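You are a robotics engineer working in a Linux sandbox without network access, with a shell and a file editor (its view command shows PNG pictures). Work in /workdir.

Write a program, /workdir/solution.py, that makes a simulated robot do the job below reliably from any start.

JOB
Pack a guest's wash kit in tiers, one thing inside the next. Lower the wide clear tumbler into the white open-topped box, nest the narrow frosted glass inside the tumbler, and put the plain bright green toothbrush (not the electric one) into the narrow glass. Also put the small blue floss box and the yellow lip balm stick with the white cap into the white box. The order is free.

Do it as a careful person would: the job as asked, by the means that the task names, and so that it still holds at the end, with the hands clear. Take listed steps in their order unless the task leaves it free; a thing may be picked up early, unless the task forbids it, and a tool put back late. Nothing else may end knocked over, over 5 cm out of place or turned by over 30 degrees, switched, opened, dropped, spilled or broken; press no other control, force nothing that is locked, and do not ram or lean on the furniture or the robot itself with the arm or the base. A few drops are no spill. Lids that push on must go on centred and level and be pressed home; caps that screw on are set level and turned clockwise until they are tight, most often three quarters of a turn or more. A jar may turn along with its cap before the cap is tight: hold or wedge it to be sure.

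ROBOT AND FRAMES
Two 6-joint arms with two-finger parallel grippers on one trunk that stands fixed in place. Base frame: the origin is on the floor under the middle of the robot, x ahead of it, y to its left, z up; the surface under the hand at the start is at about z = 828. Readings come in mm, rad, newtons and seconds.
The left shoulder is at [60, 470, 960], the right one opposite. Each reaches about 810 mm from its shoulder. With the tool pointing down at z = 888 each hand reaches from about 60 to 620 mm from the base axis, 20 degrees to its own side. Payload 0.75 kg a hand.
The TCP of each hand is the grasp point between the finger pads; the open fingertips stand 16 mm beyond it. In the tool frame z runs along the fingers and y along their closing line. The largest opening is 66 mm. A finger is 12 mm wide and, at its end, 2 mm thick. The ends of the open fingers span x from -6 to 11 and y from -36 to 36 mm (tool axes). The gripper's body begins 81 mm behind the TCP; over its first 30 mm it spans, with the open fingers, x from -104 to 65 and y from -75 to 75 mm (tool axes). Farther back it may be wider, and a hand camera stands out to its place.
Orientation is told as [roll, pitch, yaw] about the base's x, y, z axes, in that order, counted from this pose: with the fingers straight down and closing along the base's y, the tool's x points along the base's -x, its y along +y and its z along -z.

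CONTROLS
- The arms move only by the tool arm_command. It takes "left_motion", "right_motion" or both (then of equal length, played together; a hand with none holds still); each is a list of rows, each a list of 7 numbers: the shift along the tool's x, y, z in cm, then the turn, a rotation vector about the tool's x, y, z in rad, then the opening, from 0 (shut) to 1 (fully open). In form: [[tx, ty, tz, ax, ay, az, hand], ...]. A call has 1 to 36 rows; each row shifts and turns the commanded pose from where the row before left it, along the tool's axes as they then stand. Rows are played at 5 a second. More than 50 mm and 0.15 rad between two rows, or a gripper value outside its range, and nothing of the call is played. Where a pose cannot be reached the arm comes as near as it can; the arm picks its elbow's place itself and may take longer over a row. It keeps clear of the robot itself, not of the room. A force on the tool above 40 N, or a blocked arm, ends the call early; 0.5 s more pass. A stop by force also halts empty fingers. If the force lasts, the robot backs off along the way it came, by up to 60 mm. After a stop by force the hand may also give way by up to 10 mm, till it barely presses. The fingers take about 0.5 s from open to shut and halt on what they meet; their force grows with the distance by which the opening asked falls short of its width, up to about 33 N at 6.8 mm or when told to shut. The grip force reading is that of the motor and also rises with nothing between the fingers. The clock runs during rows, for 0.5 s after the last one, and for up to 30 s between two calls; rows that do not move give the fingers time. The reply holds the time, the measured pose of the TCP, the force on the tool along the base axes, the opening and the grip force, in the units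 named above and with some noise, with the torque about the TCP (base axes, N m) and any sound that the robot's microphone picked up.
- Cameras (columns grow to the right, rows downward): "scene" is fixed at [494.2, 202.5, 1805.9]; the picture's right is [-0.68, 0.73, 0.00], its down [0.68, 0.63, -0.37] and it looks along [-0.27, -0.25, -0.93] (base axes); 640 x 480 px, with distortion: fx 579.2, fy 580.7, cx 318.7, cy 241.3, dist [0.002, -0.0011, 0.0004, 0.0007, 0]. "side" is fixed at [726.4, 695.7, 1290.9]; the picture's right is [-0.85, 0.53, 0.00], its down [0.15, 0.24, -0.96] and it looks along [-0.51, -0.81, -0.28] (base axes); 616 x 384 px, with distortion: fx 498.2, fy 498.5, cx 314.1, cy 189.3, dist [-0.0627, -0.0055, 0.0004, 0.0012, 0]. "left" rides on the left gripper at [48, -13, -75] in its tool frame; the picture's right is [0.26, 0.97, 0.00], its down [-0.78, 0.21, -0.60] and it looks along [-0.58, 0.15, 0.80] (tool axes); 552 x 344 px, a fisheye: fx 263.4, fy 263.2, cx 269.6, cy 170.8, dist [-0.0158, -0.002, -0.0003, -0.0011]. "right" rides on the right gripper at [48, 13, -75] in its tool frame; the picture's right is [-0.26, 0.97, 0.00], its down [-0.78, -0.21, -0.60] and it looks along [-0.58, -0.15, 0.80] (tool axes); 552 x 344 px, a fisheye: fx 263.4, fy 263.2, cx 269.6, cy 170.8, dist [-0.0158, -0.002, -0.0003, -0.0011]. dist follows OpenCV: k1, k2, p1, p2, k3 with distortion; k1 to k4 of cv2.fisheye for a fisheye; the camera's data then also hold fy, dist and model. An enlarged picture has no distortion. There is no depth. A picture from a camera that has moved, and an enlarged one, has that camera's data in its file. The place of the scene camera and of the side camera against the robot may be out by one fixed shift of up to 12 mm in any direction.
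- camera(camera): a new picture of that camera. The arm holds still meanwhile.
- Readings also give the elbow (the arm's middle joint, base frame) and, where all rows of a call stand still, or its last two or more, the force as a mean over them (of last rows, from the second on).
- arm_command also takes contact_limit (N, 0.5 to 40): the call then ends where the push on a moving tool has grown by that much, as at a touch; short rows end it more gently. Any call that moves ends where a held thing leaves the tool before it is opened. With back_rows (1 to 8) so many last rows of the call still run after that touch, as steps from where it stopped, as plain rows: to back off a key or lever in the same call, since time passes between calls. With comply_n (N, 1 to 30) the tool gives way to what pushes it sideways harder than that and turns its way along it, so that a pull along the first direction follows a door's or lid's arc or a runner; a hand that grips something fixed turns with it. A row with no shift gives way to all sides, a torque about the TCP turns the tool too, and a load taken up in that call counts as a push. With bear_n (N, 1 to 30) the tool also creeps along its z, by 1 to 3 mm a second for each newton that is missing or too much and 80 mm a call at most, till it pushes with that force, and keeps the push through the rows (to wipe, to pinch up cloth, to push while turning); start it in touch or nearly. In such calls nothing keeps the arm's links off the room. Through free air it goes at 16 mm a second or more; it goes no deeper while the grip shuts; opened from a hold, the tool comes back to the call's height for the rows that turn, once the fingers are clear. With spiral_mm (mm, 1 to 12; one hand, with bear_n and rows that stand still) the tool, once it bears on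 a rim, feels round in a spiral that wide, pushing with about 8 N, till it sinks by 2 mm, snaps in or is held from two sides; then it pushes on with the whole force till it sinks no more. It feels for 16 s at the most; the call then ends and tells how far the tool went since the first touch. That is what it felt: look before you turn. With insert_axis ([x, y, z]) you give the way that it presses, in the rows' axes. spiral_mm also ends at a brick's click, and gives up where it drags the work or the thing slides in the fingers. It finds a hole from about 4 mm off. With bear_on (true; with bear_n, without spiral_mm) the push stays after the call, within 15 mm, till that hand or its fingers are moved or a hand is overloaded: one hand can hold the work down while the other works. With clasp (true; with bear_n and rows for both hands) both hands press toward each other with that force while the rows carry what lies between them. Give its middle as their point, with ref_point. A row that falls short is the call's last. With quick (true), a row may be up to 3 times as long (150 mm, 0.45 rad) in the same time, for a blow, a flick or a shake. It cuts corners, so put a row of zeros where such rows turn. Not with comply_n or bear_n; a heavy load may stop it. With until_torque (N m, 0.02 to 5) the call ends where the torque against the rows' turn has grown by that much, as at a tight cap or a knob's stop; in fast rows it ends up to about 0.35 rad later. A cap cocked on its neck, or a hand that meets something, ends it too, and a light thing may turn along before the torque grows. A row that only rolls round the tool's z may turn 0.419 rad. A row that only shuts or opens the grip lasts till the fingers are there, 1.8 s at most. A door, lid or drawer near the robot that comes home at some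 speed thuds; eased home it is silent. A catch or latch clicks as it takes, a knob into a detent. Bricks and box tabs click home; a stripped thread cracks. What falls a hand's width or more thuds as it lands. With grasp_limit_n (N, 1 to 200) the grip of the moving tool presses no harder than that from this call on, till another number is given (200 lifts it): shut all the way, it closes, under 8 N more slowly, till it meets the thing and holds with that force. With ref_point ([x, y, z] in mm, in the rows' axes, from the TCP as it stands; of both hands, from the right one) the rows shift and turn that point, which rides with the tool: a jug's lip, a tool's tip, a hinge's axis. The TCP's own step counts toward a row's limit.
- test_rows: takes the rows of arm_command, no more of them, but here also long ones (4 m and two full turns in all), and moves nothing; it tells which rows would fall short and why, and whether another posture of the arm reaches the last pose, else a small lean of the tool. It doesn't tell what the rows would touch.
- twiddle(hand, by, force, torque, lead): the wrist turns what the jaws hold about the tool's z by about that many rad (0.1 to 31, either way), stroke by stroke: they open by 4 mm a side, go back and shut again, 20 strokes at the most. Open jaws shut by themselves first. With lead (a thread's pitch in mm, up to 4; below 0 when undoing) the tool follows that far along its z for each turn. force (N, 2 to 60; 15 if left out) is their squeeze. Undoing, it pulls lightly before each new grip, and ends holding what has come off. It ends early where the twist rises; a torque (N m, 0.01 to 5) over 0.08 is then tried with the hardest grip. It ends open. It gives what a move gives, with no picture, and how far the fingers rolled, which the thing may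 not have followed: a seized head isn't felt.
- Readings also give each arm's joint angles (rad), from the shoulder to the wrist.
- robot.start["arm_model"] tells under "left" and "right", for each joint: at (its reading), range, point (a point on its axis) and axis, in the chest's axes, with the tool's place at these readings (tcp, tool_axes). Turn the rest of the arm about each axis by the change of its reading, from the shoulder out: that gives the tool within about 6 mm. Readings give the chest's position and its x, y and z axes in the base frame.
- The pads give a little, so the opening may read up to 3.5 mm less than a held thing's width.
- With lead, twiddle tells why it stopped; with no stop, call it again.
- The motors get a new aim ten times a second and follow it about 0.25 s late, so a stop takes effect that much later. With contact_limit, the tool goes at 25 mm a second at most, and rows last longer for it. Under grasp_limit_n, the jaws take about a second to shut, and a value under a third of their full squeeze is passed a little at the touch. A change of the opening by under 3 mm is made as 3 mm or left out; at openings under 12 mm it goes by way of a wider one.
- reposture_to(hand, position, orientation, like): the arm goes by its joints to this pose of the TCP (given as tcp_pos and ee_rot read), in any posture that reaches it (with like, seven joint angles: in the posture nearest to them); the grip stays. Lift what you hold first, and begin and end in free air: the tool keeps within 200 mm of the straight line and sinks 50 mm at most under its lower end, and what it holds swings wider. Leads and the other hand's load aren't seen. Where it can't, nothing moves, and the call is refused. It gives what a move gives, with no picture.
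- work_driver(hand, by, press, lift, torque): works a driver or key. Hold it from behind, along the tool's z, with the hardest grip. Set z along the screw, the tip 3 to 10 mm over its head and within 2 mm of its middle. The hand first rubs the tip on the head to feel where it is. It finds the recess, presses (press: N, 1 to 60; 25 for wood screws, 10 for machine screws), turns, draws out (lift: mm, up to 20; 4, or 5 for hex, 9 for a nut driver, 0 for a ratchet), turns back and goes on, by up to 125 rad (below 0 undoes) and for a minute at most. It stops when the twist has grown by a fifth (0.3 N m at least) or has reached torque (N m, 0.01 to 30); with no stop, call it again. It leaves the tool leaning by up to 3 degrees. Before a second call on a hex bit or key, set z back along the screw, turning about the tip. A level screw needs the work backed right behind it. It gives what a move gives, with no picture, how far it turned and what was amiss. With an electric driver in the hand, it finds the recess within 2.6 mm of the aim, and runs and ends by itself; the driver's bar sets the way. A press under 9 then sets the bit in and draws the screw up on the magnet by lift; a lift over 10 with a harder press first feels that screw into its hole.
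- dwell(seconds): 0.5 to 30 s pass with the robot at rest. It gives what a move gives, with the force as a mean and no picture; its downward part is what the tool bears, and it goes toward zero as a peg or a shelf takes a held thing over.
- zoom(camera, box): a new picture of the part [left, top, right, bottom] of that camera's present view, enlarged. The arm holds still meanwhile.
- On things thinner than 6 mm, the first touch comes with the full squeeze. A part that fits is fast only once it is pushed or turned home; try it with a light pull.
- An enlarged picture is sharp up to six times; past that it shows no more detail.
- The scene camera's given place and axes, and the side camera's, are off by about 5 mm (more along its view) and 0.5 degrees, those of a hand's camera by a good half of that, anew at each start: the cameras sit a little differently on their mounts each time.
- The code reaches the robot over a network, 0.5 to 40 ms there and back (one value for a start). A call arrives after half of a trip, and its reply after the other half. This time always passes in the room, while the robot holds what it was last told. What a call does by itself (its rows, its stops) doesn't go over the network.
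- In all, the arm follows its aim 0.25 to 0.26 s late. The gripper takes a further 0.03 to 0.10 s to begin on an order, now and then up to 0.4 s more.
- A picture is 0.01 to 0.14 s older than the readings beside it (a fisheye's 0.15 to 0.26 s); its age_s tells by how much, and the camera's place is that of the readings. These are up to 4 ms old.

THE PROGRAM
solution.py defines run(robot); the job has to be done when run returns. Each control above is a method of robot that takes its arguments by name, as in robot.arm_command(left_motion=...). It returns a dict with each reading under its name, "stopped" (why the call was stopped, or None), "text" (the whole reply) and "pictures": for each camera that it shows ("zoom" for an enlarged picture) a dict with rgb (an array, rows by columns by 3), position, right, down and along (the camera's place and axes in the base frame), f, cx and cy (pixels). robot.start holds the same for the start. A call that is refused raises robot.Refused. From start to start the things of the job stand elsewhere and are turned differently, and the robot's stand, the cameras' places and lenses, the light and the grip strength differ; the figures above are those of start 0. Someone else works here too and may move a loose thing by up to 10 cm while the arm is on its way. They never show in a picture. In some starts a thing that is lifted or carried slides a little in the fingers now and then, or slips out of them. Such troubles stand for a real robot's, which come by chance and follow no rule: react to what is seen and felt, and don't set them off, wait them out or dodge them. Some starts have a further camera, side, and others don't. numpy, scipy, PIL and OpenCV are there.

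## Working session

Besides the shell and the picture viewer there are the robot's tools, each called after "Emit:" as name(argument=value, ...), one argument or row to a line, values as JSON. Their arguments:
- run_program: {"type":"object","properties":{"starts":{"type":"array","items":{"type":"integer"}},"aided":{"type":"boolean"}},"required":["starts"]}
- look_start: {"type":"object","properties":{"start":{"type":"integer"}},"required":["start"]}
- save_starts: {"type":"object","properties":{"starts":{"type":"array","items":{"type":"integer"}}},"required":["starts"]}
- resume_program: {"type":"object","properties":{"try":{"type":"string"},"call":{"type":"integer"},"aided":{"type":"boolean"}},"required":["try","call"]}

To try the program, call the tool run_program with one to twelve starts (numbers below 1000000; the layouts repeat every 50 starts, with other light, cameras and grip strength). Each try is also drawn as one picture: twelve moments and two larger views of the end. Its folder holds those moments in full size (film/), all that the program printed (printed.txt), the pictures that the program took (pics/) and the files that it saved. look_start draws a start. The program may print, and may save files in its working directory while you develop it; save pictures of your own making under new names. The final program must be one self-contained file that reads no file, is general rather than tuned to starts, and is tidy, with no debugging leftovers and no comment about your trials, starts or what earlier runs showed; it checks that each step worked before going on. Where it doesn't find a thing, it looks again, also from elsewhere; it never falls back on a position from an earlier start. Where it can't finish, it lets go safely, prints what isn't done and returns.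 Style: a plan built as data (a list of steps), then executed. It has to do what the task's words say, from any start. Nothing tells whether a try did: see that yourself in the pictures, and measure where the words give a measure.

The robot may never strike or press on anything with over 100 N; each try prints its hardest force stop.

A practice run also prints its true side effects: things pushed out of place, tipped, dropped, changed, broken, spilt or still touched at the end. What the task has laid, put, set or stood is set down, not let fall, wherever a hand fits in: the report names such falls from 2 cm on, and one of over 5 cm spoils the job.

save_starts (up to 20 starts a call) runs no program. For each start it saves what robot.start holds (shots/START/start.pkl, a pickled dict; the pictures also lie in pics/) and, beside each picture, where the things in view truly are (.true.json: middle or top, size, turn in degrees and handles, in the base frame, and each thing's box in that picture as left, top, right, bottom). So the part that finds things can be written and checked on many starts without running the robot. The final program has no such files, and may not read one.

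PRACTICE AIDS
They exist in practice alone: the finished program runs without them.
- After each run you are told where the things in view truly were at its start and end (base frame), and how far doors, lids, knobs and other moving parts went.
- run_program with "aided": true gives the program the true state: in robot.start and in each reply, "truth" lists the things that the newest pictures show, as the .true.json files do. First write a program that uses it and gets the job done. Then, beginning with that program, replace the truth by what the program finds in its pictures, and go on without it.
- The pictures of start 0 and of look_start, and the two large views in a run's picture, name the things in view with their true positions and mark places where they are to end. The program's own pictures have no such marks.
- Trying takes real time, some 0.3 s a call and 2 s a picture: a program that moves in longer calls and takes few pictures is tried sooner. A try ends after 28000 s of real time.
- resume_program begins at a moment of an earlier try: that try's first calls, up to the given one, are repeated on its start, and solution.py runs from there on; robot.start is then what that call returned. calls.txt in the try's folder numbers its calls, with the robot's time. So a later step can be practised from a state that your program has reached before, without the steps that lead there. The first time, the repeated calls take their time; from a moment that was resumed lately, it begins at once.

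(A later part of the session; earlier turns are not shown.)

```bash
cd /workdir && cat src/p4_belief.py src/p5_room.py
```

```text
# ---------------------------------------------------------------- where everything truly is

def reading(reply, hand):
    T = shift(*reply[hand + "_tcp_pos"])
    T[:3, :3] = Rotation.from_euler("xyz", reply[hand + "_ee_rot"]).as_matrix()
    return T @ spin(Y, np.pi)


def spread(mm, degrees):
    return np.concatenate([np.broadcast_to(mm, 3), np.broadcast_to(degrees, 3) * DEG])


@dataclass
class Anchor:
    """A thing lies at pivot @ (its error) @ rest, in the frame of the hand or thing that bears it, or of the base."""
    bearer: str
    pivot: np.ndarray
    rest: np.ndarray


@dataclass
class Sighting:
    clear: float     # share of the outline that is not hidden
    support: float   # share of that which the picture bears out
    count: int

    @property
    def seen(self):
        return self.clear > 0.25 and self.support > 0.55 and self.count >= 14

    @property
    def missing(self):
        return self.clear > 0.4 and self.support < 0.35


class Belief:
    """One Gaussian over the errors of the cameras, the arms' readings and the things' poses."""

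    def __init__(self, start):
        keys = (["scene", "shake"] + [(hand, part) for hand in HANDS for part in ("joints", "base", "mount")]
                + list(KINDS) + [(name, "warp") for name in KINDS])
        self.slot = {key: slice(6 * i, 6 * i + 6) for i, key in enumerate(keys)}
        self.mean, self.cov = np.zeros(6 * len(keys)), np.zeros((6 * len(keys),) * 2)
        self.anchors, self.last, self.opening, self.read, self.mount = {}, {}, {}, {}, {}
        self.random = np.random.default_rng(0)
        self.arms = {hand: Kinematics(start["arm_model"][hand], np.array(start["chest position"])) for hand in HANDS}
        self.note(start)
        self.reset("scene", spread((7, 7, 10), 0.5))
        for hand in HANDS:
            self.reset((hand, "joints"), np.array([1.0, 0.8, 0.8, 2.8, 2.2, 3.2]) * DEG)
            self.reset((hand, "base"), spread(5, 0.4))
            self.reset((hand, "mount"), spread(3.5, 0.3))

    def note(self, reply):
        for hand in HANDS:
            self.read[hand], self.opening[hand] = reading(reply, hand), reply[hand + "_gripper_width"]

    def reset(self, key, sigma):
        part = self.slot[key]
        self.mean[part] = self.cov[part] = self.cov[:, part] = 0
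        self.loosen(key, sigma)

    def loosen(self, key, sigma):
        self.cov[self.slot[key], self.slot[key]] += np.diag(np.square(sigma))

    def tool(self, hand, read=None, x=None):
        """The true pose of a hand that reads so."""
        x, arm = self.mean if x is None else x, self.arms[hand]
        joints = arm.inverse(self.read[hand] if read is None else read) + x[..., self.slot[hand, "joints"]]
        return self.base(hand, x) @ arm.forward(joints)

    def base(self, hand, x):
        shoulder = self.arms[hand].shoulder
        return shift(*shoulder) @ nudge(x[..., self.slot[hand, "base"]]) @ shift(*-shoulder)

    def joints(self, hand, pose, least_bend=0.0):
        """What the joints read when the hand is truly at this pose."""
        return (self.arms[hand].inverse(invert(self.base(hand, self.mean)) @ pose, least_bend)
                - self.mean[self.slot[hand, "joints"]])

    def eye(self, view, x=None):
        x = self.mean if x is None else x
        if view.camera == "scene":
            T = view.read @ nudge(x[..., self.slot["scene"]])
        else:
            mount = self.mount[view.camera]
            T = self.tool(view.camera, view.read @ invert(mount), x) @ mount @ nudge(x[..., self.slot[view.camera, "mount"]])
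        return T @ nudge(x[..., self.slot["shake"]])

    def pose(self, name, x=None):
        x, anchor = self.mean if x is None else x, self.anchors[name]
        return self.frame(anchor.bearer, x) @ anchor.pivot @ nudge(x[..., self.slot[name]]) @ anchor.rest

    def frame(self, bearer, x=None):
        return self.tool(bearer, x=x) if bearer in HANDS else self.pose(bearer, x) if bearer else UPRIGHT

    def put(self, name, pose, sigma, bearer=None):
        """Note a thing at this pose; its error turns about the TCP if a hand bears it, else about its middle."""
        pose = invert(self.frame(bearer)) @ pose
        pivot = UPRIGHT if bearer in HANDS else shift(*(pose @ KINDS[name].middle)[:3, 3])
        self.anchors[name] = Anchor(bearer, pivot, invert(pivot) @ pose)
        self.reset(name, sigma)

    def forget(self, name):
        self.last[name] = self.pose(name)
        del self.anchors[name]

    def lost(self):
        return [name for name in KINDS if name not in self.anchors]

    def known(self, name):
        """Whether it is known where a thing and whatever bears it are."""
        bearer = self.anchors[name].bearer if name in self.anchors else name
        return bearer != name and (bearer not in KINDS or self.known(bearer))

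    def things(self):
        return {name: self.pose(name) for name in KINDS if self.known(name)}

    def borne_by(self, bearer):
        return [name for name in KINDS if name in self.anchors and self.anchors[name].bearer == bearer]

    def take(self, camera, picture):
        """Make a view of a new picture."""
        view = View(camera, picture)
        self.reset("shake", spread(0.01, 0.005) if camera == "scene" else spread(0.5, 0.12))
        if camera != "scene":
            self.mount.setdefault(camera, invert(self.read[camera]) @ view.read)
            self.read[camera] = view.read @ invert(self.mount[camera])
        return view

    def walls(self, view, name):
        """The box's pose in the camera's frame, where it may hide this thing."""
        if name in HOLDERS and self.known("box"):
            return invert(self.eye(view)) @ self.pose("box")
        return None

    def relative(self, view, names, x):
        to_camera = invert(self.eye(view, x))
        return [to_camera @ (self.tool(view.camera, x=x) if name == "fingers" else
                             self.pose(name, x) @ nudge(x[..., self.slot[name, "warp"]])) for name in names]

    def linearise(self, view, names, root, z):
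        """Each thing's pose before the camera, and how it moves with the whitened errors z."""
        x = self.mean + root @ z + 1e-3 * np.vstack([np.zeros(len(root)), root.T])
        return [(T[0], step_of(invert(T[0]) @ T[1:]).T / 1e-3) for T in self.relative(view, names, x)]

    def hunt(self, view, names, outlines, root):
        """Search the errors that move the outlines most, for the best coarse match."""
        z = np.zeros(root.shape[1])
        parts = self.linearise(view, names, root, z)
        traces = [view.trace(outline, T[None]) for outline, (T, _) in zip(outlines, parts)]
        moves = np.vstack([(leverage(t) @ H)[view.shows(t.pixel, -40)] for t, (_, H) in zip(traces, parts)] + [z])
        _, sizes, ways = np.linalg.svd(moves / np.sqrt(len(moves)), full_matrices=False)
        if sizes[0] < 1.0:
            return z
        ways = ways[:7][sizes[:7] > 0.25]
        centre, cov, slack = np.zeros(len(ways)), np.eye(len(ways)) * 1.5, min(8.0, sizes[0])
        walls = [self.walls(view, name) for name in names]
        for _ in range(2 + int(np.log2(sizes[0]))):
            tries = self.random.multivariate_normal(centre, cov, 1200)
            score = -0.5 * (tries ** 2).sum(1)
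            for outline, (T, H), t, box in zip(outlines, parts, traces, walls):
                weight = np.clip(0.7 * t.clear.sum(), 30, 80)
                score += weight * view.match(outline[::2], T @ nudge(tries @ ways @ H.T), max(2.5, slack), box)
            best = tries[np.argsort(-score)[:30]]
            centre, cov, slack = best[:6].mean(0), np.atleast_2d(np.cov(best.T)) * 1.3, slack * 0.65
        return centre @ ways

    def fit(self, view, names, hunt=True):
        """Fit these things' outlines to a view and learn from those that it bears out."""
        outlines = [finger_outline(self.opening[view.camera]) if name == "fingers" else KINDS[name].outline for name in names]
        for name in set(names) & set(KINDS):
            self.reset((name, "warp"), spread(0.35, 0.15))
        values, vectors = np.linalg.eigh(self.cov)
        root = (vectors * np.sqrt(np.abs(values)))[:, values > 1e-11]
        root = np.hstack([np.zeros((len(root), len(names))), root])    # each outline may also look swollen or shrunk
        z = self.hunt(view, names, outlines, root) if hunt else np.zeros(root.shape[1])
        walls, sightings = [self.walls(view, name) for name in names], {}
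        for stage, reach in enumerate((4, 3, 2, 2, 2)):
            rows, offsets = [], []
            for i, (name, (T, H)) in enumerate(zip(names, self.linearise(view, names, root, z))):
                t = view.trace(outlines[i], T[None], walls[i])
                offset, found = view.edges(t, reach)
                main = t.trust == 1
                count = int((found & main & (np.abs(offset) < 1.2)).sum())
                clear = (t.clear & main).sum()
                sightings[name] = Sighting(clear / max(main.sum(), 1), count / max(clear, 1), count)
                found &= stage < 4 or sightings[name].seen
                slopes = leverage(t) @ H
                slopes[:, i] = 0.4
                rows.append((slopes * t.trust[:, None])[found])
                offsets.append(((offset - 0.4 * z[i]) * t.trust)[found])
            J, offset, change = np.vstack(rows), np.concatenate(offsets), np.zeros(len(z))
            for _ in range(4):
                weight = 1 / (1 + ((offset - J @ change) / (0.3 * reach)) ** 2) / 0.8 ** 2
                information = np.eye(len(z)) + J.T @ (J * weight[:, None])
                change = np.linalg.solve(information, J.T @ (weight * offset) - z)
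            z = z + change
        if z @ z > 45:
            return {name: Sighting(s.clear, 0.0, 0) for name, s in sightings.items()}
        self.mean = self.mean + root @ z
        self.cov = root @ np.linalg.solve(information, root.T)
        return sightings


def leverage(t):
    """Steps across the outline for each small shift and turn of the thing."""
    return np.hstack([t.normal, np.cross(t.point, t.normal)]) / t.grain[:, None]


# ---------------------------------------------------------------- clearances

def beyond(*excesses):
    """The distance from a corner of a solid, given how far a point lies outside each of its faces."""
    worst = functools.reduce(np.maximum, excesses)
    return np.where(worst > 0, np.sqrt(sum(np.maximum(e, 0) ** 2 for e in excesses)), worst)


class Body:
    """A thing as points along its edges and as a distance function."""

    def __init__(self, kind):
        self.kind, h = kind, kind.height
        if kind.round:
            r = kind.half[0]
            levels = [(r, h), (r - kind.wall, h), (r - kind.taper, 0)] + [(r, z) for z in np.arange(8, h, 8) if not kind.wall]
            points = [circle(radius, 6) * radius + [0, 0, z] for radius, z in levels]
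        else:
            points = [block(cuboid(*kind.half, 0, h), 0, 7)[:, :3], cuboid(*kind.half, 0, h).reshape(-1, 3)]
            inner = block(cuboid(*np.subtract(kind.half, kind.wall), 0, h), 0, 6)[:, :3]
            points.append(inner[inner[:, Z] == h])
        self.points = np.vstack(points).astype(np.float32)
        self.centre, self.radius = np.array([0, 0, h / 2]), kind.radius
        self.sunk = np.full(len(self.points), 10.0)

    def distance(self, points):
        x, y, z = np.moveaxis(points, -1, 0)
        k = self.kind
        if k.round:
            side = np.sqrt(x * x + y * y) - k.half[0] + k.taper * np.clip(1 - z / k.height, 0, 1)
        else:
            side = beyond(np.abs(x) - k.half[0], np.abs(y) - k.half[1])
        outside = beyond(side, np.maximum(z - k.height, -z))
        if not k.wall:
            return outside
        inside = np.minimum(beyond(-side - k.wall, z - k.height), z - k.floor)
        return np.where(side < -k.wall, inside, outside)


class HandBody:
    """The same for a hand. Its parts are given by x, y and how far they lie behind the fingertips."""

    BACK = (0, 40, 58, 64, 72, 76, 89)
    X_LOW = (-2, -15.5, -24, -27, -27, -19, -19)
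    X_HIGH = (8.5, 17, 24.5, 27, 27, 19, 19)
    THICK = (1.6, 19, 25.5, 25.5, 25.5, 25.5, 25.5)
    PARTS = ((-19, 19, 75, 89, 114), (-33, 33, 50, 110, 116), (41, 65, 21, 85, 135), (-117, -63, 25, 113, 156),
             (-63, 41, 25, 116, 156), (-35, 35, 35, 156, 250))

    def __init__(self, opening):
        self.half_opening = opening / 2
        back = np.array([0, 7, 14, 22, 30, 40, 50, 58, 64, 72, 80])
        points = [np.stack([np.interp(back, self.BACK, xs), side * (opening / 2 + ys), FINGERTIP - back], 1)
                  for xs in (self.X_LOW, self.X_HIGH) for side in (-1, 1)
                  for ys in (0.09 * back, np.interp(back, self.BACK, self.THICK))]
        for x0, x1, y, s0, s1 in self.PARTS:
            corners = cuboid((x1 - x0) / 2, y, FINGERTIP - s0, FINGERTIP - s1) + [(x0 + x1) / 2, 0, 0]
            points += [corners.reshape(-1, 3), block(corners, 0, 45)[:, :3]]
        self.points = np.vstack(points).astype(np.float32)
        self.centre, self.radius = np.array([-15, 0, -105]), 140
        self.sunk = np.where(self.points[:, Z] > 0, 8.0, 0.0)    # the fingertips may come close to the counter

    def distance(self, points):
        x, y, back = points[..., X], np.abs(points[..., Y]), FINGERTIP - points[..., Z]
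        low, high, thick = (np.interp(back, self.BACK, v).astype(np.float32) for v in (self.X_LOW, self.X_HIGH, self.THICK))
        out = y - self.half_opening
        gap = beyond(0.94 * np.maximum(low - x, x - high), np.maximum(0.09 * back - out, 0.92 * (out - thick)),
                     np.maximum(-back, back - 89))
        for x0, x1, half, s0, s1 in self.PARTS:
            gap = np.minimum(gap, beyond(np.maximum(x0 - x, x - x1), y - half, np.maximum(s0 - back, back - s1)))
        return gap


BODIES = {name: Body(kind) for name, kind in KINDS.items()}
hand_body = functools.lru_cache(None)(HandBody)


class Counter:
    """Where the counter has been seen bare. Anything else behind its front edge counts as clutter.

    Clutter is taken to be TALL, or LOW where a camera has seen bare counter through the air at that height.
    """

    CORNER, CELL, SHAPE, LOW, TALL = np.array([150.0, -600.0]), 5.0, (150, 260), 70.0, 112.0

    def __init__(self):
        index = np.stack(np.meshgrid(*map(np.arange, self.SHAPE), indexing="ij"), -1)
        self.cells = np.stack([np.dstack([self.CORNER + self.CELL * index, np.full(self.SHAPE, COUNTER + z)]) for z in (0, self.LOW)])
        self.wood, self.other, self.covered = np.zeros((3, 2) + self.SHAPE)
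        self.room = self.apart = self.apart_above = np.zeros(self.SHAPE, np.float32)

    def add(self, view, eye, things):
        """Let a view vote on each cell that neither the robot nor one of these things hides."""
        hidden, to_camera = np.zeros_like(view.wood), invert(eye)
        for name, pose in things.items():
            points = apply(to_camera @ pose, BODIES[name].points)
            if points[:, Z].min() > 0:
                hull = cv2.convexHull(np.round(view.project(points)).astype(np.int32))
                cv2.fillConvexPoly(hidden, hull, 1.0)
                cv2.polylines(hidden, [hull], True, 1.0, 5)
        points = apply(to_camera, self.cells)
        pixel = view.project(points)
        steepness = (eye[Z, 3] - self.cells[..., Z]) / np.linalg.norm(points, axis=-1)
        wood, black, hidden = (lookup(image, pixel[..., 0], pixel[..., 1]) for image in (view.wood, view.black, hidden))
        weight = view.shows(pixel) * np.clip(steepness - 0.55, 0, 1)
        self.covered += weight * hidden
        weight = weight * (hidden < 0.5) * (black < 0.5)
        self.wood += weight * wood
        self.other += weight * (1 - wood)
        bare = smoothed(self.wood[0] + 0.02 * self.covered[0] > 0.6 * self.other[0])
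        wide = bare.sum(0) > 25
        front = int(np.median(bare.argmax(0)[wide])) if wide.any() else 0
        bare[:front] = 0
        self.room = self.depth(bare)
        bare[:front + 4] = 1
        self.apart, self.apart_above = self.depth(bare), self.depth(bare | smoothed(bare | (self.wood[1] > 0.04), 7))

    def depth(self, mask):
        return self.CELL * (cv2.distanceTransform(mask, cv2.DIST_L2, 5) - 0.5)

    def at(self, table, points):
        index = (points[..., :2] - self.CORNER) / self.CELL
        return lookup(table, index[..., 1], index[..., 0])

    def gap(self, points, sunk):
        above = points[..., Z] - COUNTER
        over_low = np.minimum(self.at(self.apart_above, points), above - self.LOW)
        return np.minimum(above + sunk, np.maximum.reduce([self.at(self.apart, points), over_low, above - self.TALL]))


def smoothed(mask, size=3):
    square = np.ones((size, size))
    return cv2.morphologyEx(cv2.morphologyEx(mask.astype(np.uint8), cv2.MORPH_CLOSE, square), cv2.MORPH_OPEN, square)


def clearance(body, poses, things, counter=None):
    """The least gap between a body at each pose and the (name, pose) things and the counter, up to 40."""
    shape, poses = poses.shape[:-2], poses.reshape(-1, 4, 4)
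    gaps, centres = np.full(len(poses), 40.0), poses[:, :3, :3] @ body.centre + poses[:, :3, 3]
    for name, pose in things:
        other = BODIES[name]
        near = np.flatnonzero(other.distance(apply(invert(pose), centres)) < body.radius + 40)
        for part in np.array_split(near, len(near) // 150 + 1):
            relative = (invert(pose) @ poses[part]).astype(np.float32)
            gaps[part] = np.minimum.reduce([gaps[part], other.distance(apply(relative, body.points)).min(-1),
                                            body.distance(apply(invert(relative), other.points)).min(-1)])
    if counter is not None and len(poses):
        gaps = np.minimum(gaps, counter.gap(apply(poses, body.points), body.sunk).min(-1))
    return gaps.reshape(shape)
```

```bash
cd /workdir && cat src/p6_plan.py
```

```text
# ---------------------------------------------------------------- grips and ways

LIFT, OVER = 35.0, 16.0
RELAY = 7.0


@dataclass(frozen=True)
class Grips:
    """Ways to hold a thing by a part of one width."""
    poses: np.ndarray    # of the hand in the thing's frame
    cost: np.ndarray
    turns: np.ndarray    # that leave the thing the same
    width: float
    force: float

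    @property
    def ready(self):
        """The opening to take the thing with."""
        return min(WIDEST, self.width + 26)

    @property
    def loose(self):
        """The opening to let go with."""
        return max(self.width + 6, 15)

    def at(self, poses):
        """The hand for each of the thing's poses, each turn and each grip."""
        return poses[:, None, None] @ self.turns[:, None] @ self.poses


def grips_of(name, spots, leans, turns, width, force, best_lean=0.0, past=5.0):
    """Grips with the pads at the (x, y, z, yaw, cost) spots and the fingertips `past` them."""
    index, lean = combos(range(len(spots)), leans)
    x, y, z, yaw, cost = np.array(spots, float)[index.astype(int)].T
    poses = shift(x, y, z) @ pointing(yaw * DEG, lean * DEG) @ shift(-3.5, 0, past - FINGERTIP)
    clear = clearance(hand_body(min(WIDEST, width + 26)), poses, [(name, UPRIGHT)]) > 3
    cost = cost + ((np.abs(lean) - best_lean) / 45) ** 2
    return Grips(poses[clear], cost[clear], spin(Z, np.arange(turns) * 2 * np.pi / turns), width, force)


def all_grips():
    walls = [(0, 48, 0), (0, -48, 0), (73, 0, 90), (-73, 0, 90)]
    slant = np.arange(-60, 61, 10)
    return {
        "box": [grips_of("box", [(x, y, z, yaw + flip, abs(x) / 100 + (z - 104) / 3) for x, y, yaw in walls
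                                 for flip in (0, 180) for z in (104, 110)], np.arange(-10, 71, 10), 1, 4, 200)],
        "tumbler": [grips_of("tumbler", [(0, y, 73, 0, 0) for y in (-38.5, 38.5)], np.arange(-20, 41, 10), 24, 3, 200)],
        "glass": [grips_of("glass", [(0, 0, 89, 0, 0), (0, 0, 95, 0, 0.7)], np.arange(-10, 71, 10), 24, 50, 22)],
        "floss": [grips_of("floss", [(0, 0, 44, 0, 0)], slant, 2, 18, 14),
                  grips_of("floss", [(0, 0, 42, 90, 1)], slant, 2, 45, 14)],
        "balm": [grips_of("balm", [(0, 0, 58, 0, 0)], slant, 24, 18, 14)],
        "brush": [grips_of("brush", [(0, 0, z, 0, 0) for z in (125, 138)], np.r_[-110:-39:10, 40:111:10], 24, 9, 25, 80, 3)],
    }


GRIPS = all_grips()


@dataclass
class Step:
    """Set a thing down at one of the targets, given in its holder's frame or, without a holder, on the counter."""
    name: str
    holder: str
    targets: np.ndarray
    costs: np.ndarray
    words: str

    def poses(self, things):
        return things[self.holder] @ self.targets if self.holder else self.targets


def packing(name, end):
    """The step that packs a thing, with the tumbler at this end (1 or -1) of the box."""
    holder = HOLDERS[name]
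    if name == "tumbler":
        targets, costs = shift([26.0 * end]), [0]
    elif name == "floss":    # tipped a little, so that its foot goes to a side while the hand stays in the middle
        along, side, high = combos([-43], [-1, 1], [3, 6, 9])
        targets, costs = shift(along * end, 21 * side, high) @ spin(X, 10 * DEG * side), high / 6
    elif name == "balm":
        along, side = combos([-56, -49, -42, -35, -28], [-3, 0, 3])
        targets, costs = shift(along * end, side), 0 * side
    else:
        targets, costs = shift([0.0]), [0]
    return Step(name, holder, shift(z=KINDS[holder].floor) @ targets, np.array(costs, float),
                f"put the {KINDS[name].title} into the {KINDS[holder].title}")


def setting(name, pose, words):
    return Step(name, None, pose[None], np.zeros(1), words)


def homing(home):
    x, y, yaw = combos([-24, -12, 0], [-20, -10, 0, 10, 20], np.array([-18, -9, 0, 9, 18]) * DEG)
    return Step("box", None, shift(x, y) @ home @ spin(Z, yaw), (x * x + y * y) / 500 + (yaw / 0.25) ** 2, "put the white box back")


@dataclass
class Move:
    """One hand takes a thing and sets it down at a target."""
    step: Step
    hand: str
    grips: Grips
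    grip: np.ndarray     # the hand in the thing's frame as it is taken
    target: np.ndarray
    cost: float

    @property
    def name(self):
        return self.step.name


def inside(name, things, holder=None):
    """Whether a thing's foot is down in its holder."""
    holder = holder or HOLDERS.get(name)
    if holder not in things or name not in things:
        return False
    kind, foot = KINDS[holder], (invert(things[holder]) @ things[name])[:3, 3]
    within = np.hypot(*foot[:2]) < kind.half[0] if kind.round else (np.abs(foot[:2]) < kind.half).all()
    return bool(within and -10 < foot[Z] < kind.height / 2)


def rise_of(name, pose, things):
    """How far a thing at this pose goes straight up before it is free."""
    tops = [things[holder][Z, 3] + KINDS[holder].height for holder in ("box", "tumbler", "glass")
            if holder != name and inside(name, {**things, name: pose}, holder)]
    return max([LIFT] + [top + OVER - pose[Z, 3] for top in tops])


def contents(name, things):
    held = [other for other, holder in HOLDERS.items() if holder == name and inside(other, things)]
    return held + [inner for other in held for inner in contents(other, things)]


def apart_from(things, *names):
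    return [(name, pose) for name, pose in things.items() if name not in names]


def tightness(gap, least=2.0):
    return np.where(gap > least, 12 / np.maximum(gap, least), np.inf)


def resting(pose, holder, things):
    """How a thing comes to stand that is let go at this pose."""
    return shift(z=things[holder][Z, 3] + KINDS[holder].floor if holder else COUNTER) @ flat(place_of(pose))


def after(move, things):
    """Where the things are once a move is made."""
    change = resting(move.target, move.step.holder, things) @ invert(things[move.name])
    return {**things, **{name: change @ things[name] for name in [move.name] + contents(move.name, things)}}


class Planner:
    """Chooses grips, ways and places. With `caution` at 1 it leaves room for what later pictures will correct."""

    def __init__(self, belief, counter, caution):
        self.belief, self.counter, self.caution = belief, counter, caution

    def strain(self, hand, poses, rise):
        """The cost of reaching these poses and the ones `rise` above them."""
        arm = self.belief.arms[hand]
        low, high = (self.belief.joints(hand, shift(z=z) @ poses) for z in (0, rise))
        slack = np.minimum(arm.slack(low), arm.slack(high))
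        cost = 0.12 / np.maximum(slack + 0.08, 0.01) + 70 * np.maximum(arm.EASY_BEND - high[..., 2], 0) ** 2
        return np.where(slack > 0.1 * self.caution - 0.07, cost, np.inf)

    def crowding(self, cost, poses, opening, others, on_counter=True):
        """The cost with that added of what the hand comes close to on its way straight down."""
        gap = np.full(cost.shape, 40.0)
        for z in (0, 12, 30, 55):
            left = np.isfinite(cost) & (gap > 1.2)
            gap[left] = np.minimum(gap[left], clearance(hand_body(opening), shift(z=z) @ poses[left], others,
                                                        self.counter if on_counter else None))
        return cost + tightness(gap, 1.2 + 1.6 * self.caution)

    def taking(self, name, hand, grips, things):
        """The cost of taking a thing by each grip, and the turn for it."""
        poses = grips.at(things[name][None])[0]
        cost = self.strain(hand, poses, rise_of(name, things[name], things)) + grips.cost
        cost = self.crowding(cost, poses, grips.ready, apart_from(things, name))
        return cost.min(0), cost.argmin(0)

    def leaving(self, step, hand, grips, things, cost=0.0):
        """The cost of setting a thing down, for each of the step's targets, each turn and each grip."""
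        targets, others = step.poses(things), apart_from(things, step.name, *contents(step.name, things))
        gap = clearance(BODIES[step.name], shift(z=9) @ targets, others)
        snug = tightness(np.maximum(gap, 0) + 4 if step.holder else gap, 3)
        poses = grips.at(targets)
        cost = cost + (step.costs + snug)[:, None, None] + self.strain(hand, poses, rise_of(step.name, targets[0], things))
        return self.crowding(cost, poses, grips.loose, [item for item in others if not (item[0] in SMALL and inside(item[0], things))])

    def move(self, step, things):
        """The best way for one hand to do a step, or None."""
        found, name = [], step.name
        for hand, grips in itertools.product(HANDS, GRIPS[name]):
            take, turn = self.taking(name, hand, grips, things)
            total = self.leaving(step, hand, grips, things, take)
            for n in np.flatnonzero(np.isfinite(total.min((0, 1)))):
                k, t = np.unravel_index(total[..., n].argmin(), total.shape[:2])
                first, target = grips.turns[turn[n]], step.poses(things)[k] @ grips.turns[t]
                found.append(Move(step, hand, grips, first @ grips.poses[n], target @ invert(first), total[k, t, n]))
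        for move in sorted(found, key=lambda move: move.cost)[:5]:
            start, end = (shift(z=rise_of(name, pose, things)) @ pose @ move.grip for pose in (things[name], move.target))
            if self.route(move.hand, start, end, things, move.grips.width, name, invert(move.grip)) is not None:
                return move
        return None

    def route(self, hand, start, end, things, opening, name=None, in_hand=None):
        """Joint readings up from one pose, across and down to the other, with the named thing in hand; or None."""
        arm, best = self.belief.arms[hand], (2.0 + 6 * self.caution, None)
        others = apart_from(things, name, *contents(name, things))
        for extra in (0, 25, 55, 90, 140, 200):
            height = max(start[Z, 3], end[Z, 3]) + extra
            lanes = [shift(z=np.linspace(0, height - T[Z, 3], 9)) @ T for T in (start, end)]
            up, down = (self.belief.joints(hand, lane, self.least_bend(hand, lane)) for lane in lanes)
            across = np.linspace(up[-1], down[-1], 40)
            if name == "box":
                across = self.belief.joints(hand, blend(lanes[0][-1], lanes[1][-1], np.linspace(0, 1, 40)), np.minimum(across[:, 2], arm.EASY_BEND))
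            path = np.clip(np.vstack([up, across, down[::-1]]), arm.LOW - 0.1, arm.HIGH + 0.07)
            poses = self.belief.tool(hand, arm.forward(path))
            gaps = clearance(hand_body(round(opening)), poses, others, self.counter)
            if name:
                gaps = np.minimum(gaps, clearance(BODIES[name], poses @ in_hand, others, self.counter))
            if name == "box" and ((poses @ in_hand)[:, Z, Z].min() < np.cos(8 * DEG) or np.abs(np.diff(path, axis=0)).max() > 0.4):
                continue
            astray = np.min([extent(step_of(invert(shift(z=poses[:, Z, 3] - T[Z, 3]) @ T) @ poses)) for T in (start, end)], 0)
            gap = (gaps + np.clip(12 - 0.2 * astray, 0, 12))[astray > 8].min(initial=40)
            best = max(best, (min(gap, 24) - 0.03 * extra, path), key=lambda item: item[0])
            if gap > 24:
                break
        return best[1]

    def least_bend(self, hand, lane):
        """On the way up a stretched arm draws in."""
        bend = self.belief.joints(hand, lane[0])[2] + self.belief.mean[self.belief.slot[hand, "joints"]][2]
        return np.minimum(bend + 0.005 * (lane[:, Z, 3] - lane[0, Z, 3]), Kinematics.EASY_BEND)

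    def spots(self, name, things):
        """Free places on the counter for a thing to stand, and the cost of each."""
        yaws = [0] if KINDS[name].round else place_of(things[name])[2] + np.arange(-90, 91, 15) * DEG
        poses = shift(z=COUNTER) @ flat(np.stack(combos(np.arange(240, 641, 20), np.arange(-380, 481, 20), yaws), 1))
        foot = BODIES[name].points[BODIES[name].points[:, Z] < 1]
        room = self.counter.at(self.counter.room, apply(poses, foot)).min(1)
        poses, room = poses[room > 8], room[room > 8]
        apart = clearance(BODIES[name], poses, apart_from(things, name, *contents(name, things)))
        return poses[apart > 16], tightness(np.minimum(apart, room + 12))[apart > 16]

    def aside(self, name, things):
        """The step that stands a thing on any free place."""
        poses, costs = self.spots(name, things)
        costs = costs + np.linalg.norm(poses[:, :2, 3] - things[name][:2, 3], axis=1) / 100
        best = np.argsort(costs)[:150]
        return Step(name, None, poses[best], costs[best], f"set the {KINDS[name].title} down")

    def relay(self, step, things):
        """Two moves that do a step by way of a place on the counter, or None."""
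        name = step.name
        spots, cost = self.spots(name, things)
        cost = 2 * cost + sum(np.linalg.norm(spots[:, :2, 3] - T[:2, 3], axis=1) for T in (things[name], step.poses(things)[0])) / 400
        there, on = np.full((2, len(spots)), np.inf)
        for hand, grips in itertools.product(HANDS, GRIPS[name]):
            ends = np.array([self.taking(name, hand, grips, things)[0], self.leaving(step, hand, grips, things, grips.cost).min((0, 1))])
            used = np.isfinite(ends).any(0)
            if used.any():
                strain = self.strain(hand, spots[:, None, None] @ grips.turns[::2, None] @ grips.poses[used], LIFT).min(1)
                there, on = np.minimum([there, on], (strain + ends[:, None, used]).min(2))
        for spot in distinct(spots, cost + there + on, 4):
            move = self.move(setting(name, spot, f"pass the {KINDS[name].title} on by way of the counter"), things)
            onward = move and self.move(step, after(move, things))
            if onward:
                return [move, onward]
        return None

    def moves(self, step, things):
        """One move that does a step, or two where that is easier; or None."""
        move = self.move(step, things)
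        if step.name == "brush" or move and move.cost < 13:
            return move and [move]
        return min(filter(None, [move and [move], self.relay(step, things)]), key=price, default=None)

    def rehearse(self, steps, things):
        """The moves for these steps, or None."""
        plan = []
        for step in steps:
            moves = self.moves(step, things)
            if not moves:
                return None
            for move in moves:
                plan, things = plan + [move], after(move, things)
        return plan

    def filling(self, stations, name, end, things):
        """Roughly, the cost of packing a thing while the box stands at each of the stations."""
        step, best = packing(name, end), np.full(len(stations), np.inf)
        model = {"box": UPRIGHT, "tumbler": packing("tumbler", end).targets[0]}
        for grips in GRIPS[name]:
            poses = grips.at(step.poses(model))
            fit = self.crowding(np.zeros(poses.shape[:3]) + step.costs[:, None, None], poses, grips.loose, apart_from(model, name), False)
            k, t, n = np.nonzero(np.isfinite(fit) & (fit == fit.min(0)) & (fit < fit.min() + 3))
            for hand in HANDS if len(n) else ():
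                take = np.minimum(self.taking(name, hand, grips, things)[0], RELAY + grips.cost)
                strain = self.strain(hand, stations[:, None] @ poses[k, t, n], rise_of(name, step.poses(model)[0], model))
                best = np.minimum(best, (strain + fit[k, t, n] + take[n]).min(1))
        return best

    def stations(self, things, home, todo):
        """Places for the box to be filled at, the best first, as (pose or None for where it is, the tumbler's end)."""
        poses, base = self.spots("box", things)
        grips, carry = GRIPS["box"][0], np.full(len(poses), np.inf)
        for hand in HANDS:
            take = np.minimum(self.taking("box", hand, grips, things)[0], RELAY + grips.cost)
            carry = np.minimum(carry, (self.strain(hand, poses[:, None] @ grips.poses, LIFT) + take).min(1))
        base = np.append(0, base + 4 + 2 * carry + np.linalg.norm(poses[:, :2, 3] - home[:2, 3], axis=1) / 150)
        poses, options = np.concatenate([things["box"][None], poses]), []
        for end in [tumbler_end(things)] if inside("tumbler", things) else (1, -1):
            cost = base.copy()
            for name, count in (("floss", 4000), ("balm", 800), ("tumbler", 500), ("glass", 300)):
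                if name in todo:
                    cost[1 + np.argsort(cost[1:])[count:]] = np.inf
                    left = np.isfinite(cost)
                    extra = self.filling(poses[left], name, end, things)
                    if name == "glass":
                        extra = np.minimum(extra, self.filling(home[None], name, end, things) + 1)
                    cost[left] += extra
            options += [(cost[i], i, end) for i in distinct(poses, cost, 8, True)]
        return [(poses[i] if i else None, end) for _, i, end in sorted(options)]

    def plan(self, things, home):
        """The list of steps that are left. The box is filled where the hands reach down into it, then put back."""
        todo = [name for name in ("tumbler", "floss", "balm", "glass", "brush") if not inside(name, things)]
        plans = []
        for station, end in self.stations(things, home, todo) if set(todo) - {"brush"} else [(None, 1)]:
            fetch = [] if station is None else [setting("box", station, "bring the white box within reach")]
            back = [] if station is None and at_home(things["box"], home) else [homing(home)]
            for late in [("brush",), ("glass", "brush")][:1 + bool(back and "glass" in todo)]:
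                steps = (fetch + [packing(name, end) for name in todo if name not in late] + back
                         + [packing(name, end) for name in todo if name in late])
                plans += filter(None, [self.rehearse(steps, things)])
            if len(plans) > 2:
                break
        if not plans:
            raise Trouble("no way was found to do the steps that are left")
        return [move.step for move in min(plans, key=price)]


def price(moves):
    return sum(move.cost + 4 for move in moves)


def distinct(poses, cost, count, indices=False):
    """The cheapest few poses that differ clearly from each other."""
    cost, places, picked = cost.copy(), place_of(poses), []
    while len(picked) < count and np.isfinite(cost).any():
        picked.append(cost.argmin())
        change = places - places[picked[-1]]
        cost[np.hypot(np.hypot(change[:, 0], change[:, 1]), 100 * wrap(change[:, 2])) < 45] = np.inf
    return picked if indices else poses[picked]


def tumbler_end(things):
    return 1 if (invert(things["box"]) @ things["tumbler"])[X, 3] > 0 else -1


def at_home(box, home):
    x, y, yaw = place_of(invert(home) @ box)
    return np.hypot(x, y) < 41 and abs(yaw) < 24 * DEG
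```

```bash
cd /workdir && cat src/p7_arm.py src/p8_job.py
```

```text
# ---------------------------------------------------------------- moving

class Arm:
    """Moves one hand to true poses, and makes up for the sag and the friction of its joints."""

    def __init__(self, robot, belief, hand):
        self.robot, self.belief, self.hand, self.model = robot, belief, hand, belief.arms[hand]
        self.command, self.opening = belief.read[hand], WIDEST
        self.sense = np.zeros(6)                    # the way that each joint last moved
        self.lag = np.tile([0.0, 1.0], (6, 1))      # each joint's offset, and its friction as a share of the usual
        self.doubt = np.tile(np.diag([0.008, 0.2]) ** 2, (6, 1, 1))

    @property
    def pose(self):
        return self.belief.tool(self.hand)

    @property
    def joints(self):
        return self.model.inverse(self.belief.read[self.hand])

    @property
    def width(self):
        return self.belief.opening[self.hand]

    def usual(self, q):
        """The usual sag and friction of the joints in this posture."""
        reach, fore = self.model.lever(q)
        return (np.array([0, -10 + 42 * reach, 3, 0, 0, 0]) / 1000, np.array([3.5, 5 + 38 * reach, 13, 3, 7, 4]) / 1000)

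    def learn(self, drift):
        sag, friction = self.usual(self.joints)
        slopes = np.stack([np.ones(6), -self.sense * friction], 1)
        self.doubt[:, 0, 0] += drift ** 2
        spread_ = np.einsum("jab,jb->ja", self.doubt, slopes)
        gain = spread_ / ((spread_ * slopes).sum(1, keepdims=True) + 0.002 ** 2)
        surprise = self.joints - self.model.inverse(self.command) - sag - (self.lag * slopes).sum(1)
        self.lag += gain * surprise[:, None]
        self.doubt -= gain[:, :, None] * spread_[:, None, :]

    def play(self, poses, **options):
        """Command these poses, one a row."""
        before = np.concatenate([self.command[None], poses[:-1]])
        steps = np.vstack([np.tile(step / count, (count, 1)) for step in step_of(invert(before) @ poses)
                           for count in [int(extent(step) / 42) + 1]])
        rows = [[*(step[:3] / 10).tolist(), *step[3:].tolist(), self.opening / WIDEST] for step in steps]
        reply = self.robot.arm_command(**{self.hand + "_motion": rows}, **options)
        self.belief.note(reply)
        self.command = functools.reduce(np.matmul, nudge(steps), self.command)
        if reply["stopped"]:
            self.command, self.sense = self.belief.read[self.hand], np.zeros(6)
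            self.doubt[:, 0, 0] += 0.01 ** 2
            raise (Overload if "force" in reply["stopped"] else Trouble)(f"the {self.hand} arm {reply['stopped']}")

    def follow(self, path, pace, touching=False):
        """Go through these joint readings, at most `pace` mm a row. A stretched arm that is stopped goes on more slowly."""
        for tries_left in range(4, -1, -1):
            try:
                return self.pass_through(path, pace, touching)
            except Overload:
                if not tries_left or self.joints[2] > self.model.EASY_BEND:
                    raise
                path, pace = path[np.abs(path - self.joints).max(1).argmin():], max(0.6 * pace, 6)

    def pass_through(self, path, pace, touching):
        path = np.vstack([self.joints, path])
        poses = self.model.forward(path)
        length = np.cumsum(np.append(0, extent(step_of(invert(poses[:-1]) @ poses[1:])) + 1e-6))
        count = int(length[-1] / pace * np.pi / 2) + 2
        calls = count // 30 + 1
        ease = 0.5 - 0.5 * np.cos(np.linspace(0, np.pi, count // calls + 1))
        for call in range(calls):
            way = np.stack([np.interp((call + ease) / calls * length[-1], length, joint) for joint in path.T], 1)
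            aims = []
            for before, q in zip(way, way[1:]):
                self.sense = np.clip(self.sense + (q - before) / 0.002, -1, 1)
                sag, friction = self.usual(q)
                aims.append(q - sag - self.lag[:, 0] + 0.9 * self.sense * friction * self.lag[:, 1])
            self.play(self.model.forward(np.array(aims + aims[-1:])))
            if not touching:
                self.learn(0.002 + 0.01 * np.abs(way[-1] - way[0]).max())

    def glide(self, pose, pace=14.0, touching=False):
        """Go straight to a pose, or as near as the joints allow."""
        path = self.belief.joints(self.hand, blend(self.pose, pose, np.linspace(0, 1, 9)[1:]), 0.3)
        self.follow(np.clip(path, self.model.LOW - 0.15, self.model.HIGH + 0.08), pace, touching)

    def settle(self, pose, beyond=0.0, pace=14.0):
        """Go straight to a pose, and correct until a point this far below the TCP is where it should be."""
        point = invert(pose) @ shift(z=-beyond) @ pose
        for _ in range(4):
            self.glide(pose, pace)
            miss = step_of(invert(pose @ point) @ self.pose @ point)
            if np.linalg.norm(miss[:3]) < 1.6 and np.linalg.norm(miss[3:]) < 1.2 * DEG:
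                break
        if np.linalg.norm(miss[:3]) > 6:
            raise Trouble(f"the {self.hand} hand does not get to its aim")

    def lower(self, pose, stage, give=7.0):
        """Go down to a pose in stages until the hand falls behind by `give`. Returns how far it stays above the pose."""
        start = self.pose
        count = int(max(start[Z, 3] - pose[Z, 3], 0) / stage) + 1
        for aim in blend(start, pose, np.arange(1, count + 1) / count):
            self.glide(aim, touching=True)
            behind = self.pose[Z, 3] - aim[Z, 3]
            if behind > give:
                break
            if give > 5:
                self.learn(0.002)
        return self.pose[Z, 3] - pose[Z, 3]

    def set_fingers(self, opening, **options):
        self.opening = opening
        self.doubt[:, 0, 0] += 0.005 ** 2
        self.play(np.stack([self.command] * 3), **options)


# ---------------------------------------------------------------- looking

SEARCH = (180, -420), (780, 420)
SIDE = {"left": 1, "right": -1}
UNSEEN = Sighting(0.0, 0.0, 0)


def parked(hand):
    return shift(300, 480 * SIDE[hand], 1140) @ pointing(0)


def lookouts(hand):
    """Poses from which a hand's camera sees the counter, each from another side."""
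    side = SIDE[hand]
    return [shift(x, y * side, z) @ pointing(yaw * side * DEG, lean * DEG) @ spin(X, roll * side * DEG) for x, y, z, yaw, lean, roll
            in ((300, 250, 1130, -45, 0, 0), (300, 40, 1100, 5, -5, 10), (440, 200, 1100, -80, 5, 15), (320, 330, 1120, 0, -10, 0))]


def on_level(name, mm, degrees):
    """The doubt about a thing that rests on a known level."""
    return spread((mm, mm, 0), (0, 0, 0 if KINDS[name].round and name != "brush" else degrees))


class Eyes:
    """Keeps the belief true to the pictures."""

    def __init__(self, robot, belief, counter):
        self.robot, self.belief, self.counter, self.scene = robot, belief, counter, None
        for hand in HANDS:
            belief.fit(belief.take(hand, robot.start["pictures"][hand]), ["fingers"])

    def view(self, camera):
        view = self.belief.take(camera, self.robot.camera(camera=camera)["pictures"][camera])
        if camera == "scene":
            self.scene = view
        return view

    def zoom(self, name, pose):
        """An enlarged scene picture of a thing at this pose, or None where that lies outside the view."""
        scene, kind = self.scene, KINDS[name]
        point = apply(invert(self.belief.eye(scene)), (pose @ kind.middle)[None, :3, 3])[0]
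        pixel, size = scene.project(point), np.array([scene.width, scene.height])
        if not scene.shows(pixel, -15):
            return None
        half = size / size[0] * max(54, 1.4 * (kind.radius + 30) * scene.lens["f"] / point[Z])
        middle = np.clip(pixel, half, size - half)
        box = [int(v) for v in (*(middle - half), *(middle + half))]
        return self.belief.take("scene", self.robot.zoom(camera="scene", box=box)["pictures"]["zoom"])

    def search(self, view, name, low, high):
        """Likely poses of a thing on the counter, where no other thing is."""
        others = apart_from(self.belief.things(), name)
        return [(share, pose) for share, pose in scan(view, self.belief.eye(view), KINDS[name], low, high, COUNTER,
                                                      self.belief.walls(view, name))
                if share > 0.4 and clearance(BODIES[name], pose[None], others)[0] > -1.5]

    def adopt(self, view, name, pose):
        """Note a thing at this pose if the view bears it out. The box keeps the way round that it had."""
        if name == "box" and self.belief.last.get(name, pose)[:3, X] @ pose[:3, X] < 0:
            pose = pose @ spin(Z, np.pi)
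        self.belief.put(name, pose, on_level(name, 30, 15))
        if not self.belief.fit(view, [name], hunt=False)[name].seen:
            del self.belief.anchors[name]

    def find(self, name):
        """Look for a thing in the scene picture, and make sure of the likely places in enlarged ones."""
        likely, close = self.search(self.scene, name, *SEARCH), []
        for share, pose in likely[:4]:
            view = self.zoom(name, pose) if share > likely[0][0] - 0.15 else None
            if view:
                middle = (pose @ KINDS[name].middle)[:2, 3]
                close += [(*item, view) for item in self.search(view, name, middle - 12, middle + 12)]
        if close:
            share, pose, view = max(close, key=lambda item: item[0])
            if share > 0.55:
                self.adopt(view, name, pose)

    def find_from(self, hand):
        """Look for the lost things in a hand's picture."""
        view = self.view(hand)
        self.belief.fit(view, list(self.belief.things()))
        for name in self.belief.lost():
            found = self.search(view, name, *SEARCH)
            if found and found[0][0] > 0.65:
                self.adopt(view, name, found[0][1])
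        self.counter.add(view, self.belief.eye(view), self.belief.things())

    def refit(self, view, name):
        """How a thing shows in a view, allowing for a nudge."""
        sighting = self.belief.fit(view, [name])[name]
        if not sighting.seen and sighting.clear > 0.25:
            mean, cov = self.belief.mean.copy(), self.belief.cov.copy()
            self.belief.loosen(name, spread(6, 8) if self.belief.anchors[name].bearer in HANDS else on_level(name, 6, 6))
            second = self.belief.fit(view, [name])[name]
            if second.seen and second.support > 0.7:
                return second
            self.belief.mean, self.belief.cov = mean, cov
        return sighting

    def closely(self, name):
        """How a thing shows in an enlarged scene picture."""
        view = self.zoom(name, self.belief.pose(name))
        return self.refit(view, name) if view else UNSEEN

    def audit(self):
        """Take a scene picture and forget the things on the counter that have gone from their places."""
        view, standing = self.view("scene"), self.belief.borne_by(None)
        for name in standing:
            share = view.match(KINDS[name].outline, invert(self.belief.eye(view)) @ self.belief.pose(name)[None], 2.5)[0]
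            if share < 0.6 and self.closely(name).missing:
                self.belief.forget(name)
        return [name for name in standing if name not in self.belief.anchors]

    def glance(self, hand, *names):
        """Look with a hand's camera, and with the scene camera where in doubt. Returns the things that were seen."""
        view, seen = self.view(hand), []
        for name, first in self.belief.fit(view, list(self.belief.things())).items():
            named, standing = name in names, name in self.belief.borne_by(None)
            doubted = not first.seen or name == "box" if named else standing and first.missing
            second = self.closely(name) if doubted else UNSEEN
            if named and not first.seen and not second.seen:
                first = self.refit(view, name)
            if first.seen or second.seen:
                seen.append(name)
            elif standing and (second.missing or named and first.missing):
                self.belief.forget(name)
                raise Trouble(f"the {KINDS[name].title} is not where it was")
        return seen


# ---------------------------------------------------------------- the job

class Job:
    def __init__(self, robot):
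        self.belief, self.counter = Belief(robot.start), Counter()
        self.eyes, self.planner = Eyes(robot, self.belief, self.counter), Planner(self.belief, self.counter, 0)
        self.arms = {hand: Arm(robot, self.belief, hand) for hand in HANDS}
        self.home, self.held, self.rounds = None, None, 0

    def load(self, hand):
        """The thing in a hand and its pose there."""
        for name in self.belief.borne_by(hand):
            return name, invert(self.arms[hand].pose) @ self.belief.pose(name)
        return None, None

    def travel(self, hand, pose, *watched):
        """Go to a pose by a clear way, with a look at the watched things shortly before it."""
        arm = self.arms[hand]
        path = self.planner.route(hand, arm.pose, pose, self.belief.things(), arm.width, *self.load(hand))
        if path is None:
            raise Trouble(f"the {hand} hand has no clear way")
        pace = 20 if self.belief.borne_by(hand) else 34
        left = np.linalg.norm(self.belief.tool(hand, arm.model.forward(path))[:, :3, 3] - pose[:3, 3], axis=1)
        split = np.argmax(left < 60)
        if watched and left[0] > 100:
            arm.follow(path[:split], pace)
            self.eyes.glance(hand, *watched)
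            path = path[split:]
        arm.follow(path, pace)

    def park(self, *hands):
        for hand in hands:
            if not self.belief.borne_by(hand) and np.linalg.norm((self.arms[hand].pose - parked(hand))[:3, 3]) > 50:
                self.travel(hand, parked(hand))

    def survey(self):
        """Find every thing whose place is not known, first with the scene camera and then with the free hands'."""
        belief, eyes, first = self.belief, self.eyes, not self.rounds
        self.park(*HANDS)
        eyes.audit()
        for name in belief.lost():
            eyes.find(name)
        self.counter.add(eyes.scene, belief.eye(eyes.scene), belief.things())
        self.rounds += bool(first or belief.lost())
        for hand in HANDS:
            for pose in lookouts(hand):
                if (first or belief.lost()) and not belief.borne_by(hand):
                    self.travel(hand, pose)
                    eyes.find_from(hand)
            self.park(hand)

    def watch(self):
        for name in self.eyes.audit():
            raise Trouble(f"the {KINDS[name].title} is not where it was")

    def pick(self, move):
        """Take a thing, lift it, and make sure that it came along."""
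        arm, belief, name = self.arms[move.hand], self.belief, move.name

        def above(z):
            return shift(z=z) @ belief.pose(name) @ move.grip

        rise = rise_of(name, belief.pose(name), belief.things())
        self.park(*set(HANDS) - {move.hand})
        self.watch()
        arm.set_fingers(move.grips.ready)
        self.travel(move.hand, above(rise + 4), name)
        if name == "brush":    # its handle looks the same when it is pushed along
            belief.loosen(name, on_level(name, 12, 2))
        self.eyes.glance(move.hand, name)
        arm.settle(above(rise - 3))
        self.eyes.glance(move.hand, name)
        if arm.lower(above(0), 18) > 8:
            raise Trouble(f"the fingers met something above the {KINDS[name].title}")
        arm.settle(above(0))
        if name == "box" and self.home is None:
            self.home = belief.pose("box")
        arm.set_fingers(0, grasp_limit_n=move.grips.force)
        if not max(0.8, move.grips.width - 6) < arm.width < move.grips.width + 3.5:
            arm.set_fingers(move.grips.ready)
            belief.forget(name)
            raise Trouble(f"the fingers missed the {KINDS[name].title}")
        belief.put(name, belief.pose(name), spread(2, 3), move.hand)
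        self.held = move
        arm.glide(shift(z=rise) @ arm.pose)
        self.check_hold()
        self.eyes.glance(move.hand, name)

    def holds(self):
        return self.arms[self.held.hand].width > max(0.8, self.held.grips.width / 3)

    def check_hold(self):
        if not self.holds():
            raise Trouble(f"the {KINDS[self.held.name].title} has left the fingers")

    def aim(self, step):
        """The target for the held thing as it now sits in the fingers, in its holder's frame."""
        hand, things = self.held.hand, self.belief.things()
        grips = replace(self.held.grips, poses=invert(self.load(hand)[1])[None], cost=np.zeros(1))
        targets = step.poses(things)[:, None] @ grips.turns
        cost = self.planner.leaving(step, hand, grips, things)[..., 0] + extent(step_of(invert(self.held.target) @ targets)) / 60
        if not np.isfinite(cost).any():
            raise Trouble(f"there is no room to {step.words}")
        self.held.target = targets[np.unravel_index(cost.argmin(), cost.shape)]
        return invert(self.belief.frame(step.holder)) @ self.held.target

    def place(self, step):
        """Set the held thing down, let go and draw the hand back."""
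        move, belief, name = self.held, self.belief, step.name
        arm, watched = self.arms[move.hand], [name] + ["box"] * bool(step.holder)
        target = self.aim(step)

        def above(z):
            return shift(z=z) @ belief.frame(step.holder) @ target @ invert(self.load(move.hand)[1])

        rise = rise_of(name, move.target, belief.things())
        self.travel(move.hand, above(rise + 6), *watched)
        self.watch()
        for _ in range(2):
            belief.loosen(name, spread(1.5, 2))
            self.eyes.glance(move.hand, *watched)
            self.check_hold()
            arm.settle(above(rise), KINDS[name].height * 0.7)
        if step.holder:
            if arm.lower(above(rise - OVER - 14), 10) > 7:
                raise Trouble(f"the {KINDS[name].title} caught on a rim")
            arm.settle(above(rise - OVER - 24))
        short = arm.lower(above(8), 25) + 8
        if short < 15:
            short = arm.lower(above(-8), 5, 4.5) - 8
        if short > (24 if name in SMALL and step.holder else 17):
            raise Trouble(f"the {KINDS[name].title} did not go all the way down")
        self.check_hold()
        self.let_go(step.holder)

    def let_go(self, holder):
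        move, belief = self.held, self.belief
        arm, name = self.arms[move.hand], move.name
        pose, leaning = resting(belief.pose(name), holder, belief.things()), name == "brush" and holder
        arm.set_fingers(WIDEST if leaning else move.grips.loose if holder else move.grips.ready)
        belief.put(name, pose, spread((8, 8, 1), (9, 9, 50)) if leaning else on_level(name, 4, 5), holder)
        self.held = None
        if leaning:    # going up, a finger would lift it by its head
            arm.glide(arm.pose @ shift(z=-65))
        else:
            arm.glide(above_free(arm.pose, belief.things()))
        if name not in self.eyes.glance(move.hand, name):
            self.park(move.hand)
            self.confirm(name)

    def confirm(self, name):
        """Make sure with the scene camera that a thing is where it was put, or at least nowhere else."""
        if not self.eyes.closely(name).seen:
            print(f"The {KINDS[name].title} does not show where it was put.")

    def do(self, step):
        move = self.planner.move(step, self.belief.things())
        if move is None:
            raise Trouble(f"no hand can {step.words}")
        self.pick(move)
        self.place(step)

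    def back_off(self):
        """After a trouble: open fingers that have lost their hold, and lift the hands clear."""
        if self.held and not self.holds():
            move, self.held = self.held, None
            self.belief.forget(move.name)
            self.arms[move.hand].set_fingers(move.grips.loose)
        for hand, arm in self.arms.items():
            name = self.load(hand)[0]
            if name:
                pose = self.belief.pose(name)
                rise = rise_of(name, pose, self.belief.things())
                if rise > LIFT or pose[Z, 3] < COUNTER + LIFT:
                    arm.glide(shift(z=rise) @ arm.pose)
            elif arm.pose[Z, 3] < COUNTER + 150:
                arm.glide(above_free(arm.pose, self.belief.things()))

    def attempt(self):
        self.back_off()
        self.survey()
        if self.held:
            self.place(self.planner.aside(self.held.name, self.belief.things()))
            self.survey()
        if self.belief.lost():
            raise Trouble("not found: " + ", ".join(KINDS[name].title for name in self.belief.lost()))
        things = self.belief.things()
        plan = Planner(self.belief, self.counter, 1).plan(things, things["box"] if self.home is None else self.home)
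        print("Plan:", "; ".join(step.words for step in plan))
        for step in plan:
            self.do(step)
        self.park(*HANDS)
        self.eyes.view("scene")
        for name in KINDS:
            self.confirm(name)


def above_free(pose, things):
    """The pose straight above this one at which the fingertips are clear of what stands under them."""
    tops = [(pose_ @ KINDS[name].middle)[Z, 3] * 2 - pose_[Z, 3] for name, pose_ in things.items()
            if np.linalg.norm((pose_ @ KINDS[name].middle)[:2, 3] - pose[:2, 3]) < max(KINDS[name].half) + 25]
    return shift(z=max([pose[Z, 3] + LIFT] + [top + FINGERTIP + 15 for top in tops]) - pose[Z, 3]) @ pose


def run(robot):
    job = Job(robot)
    for _ in range(10):
        try:
            job.attempt()
            return
        except Trouble as trouble:
            print("Trouble:", trouble)
            if job.rounds > 2:
                return
```

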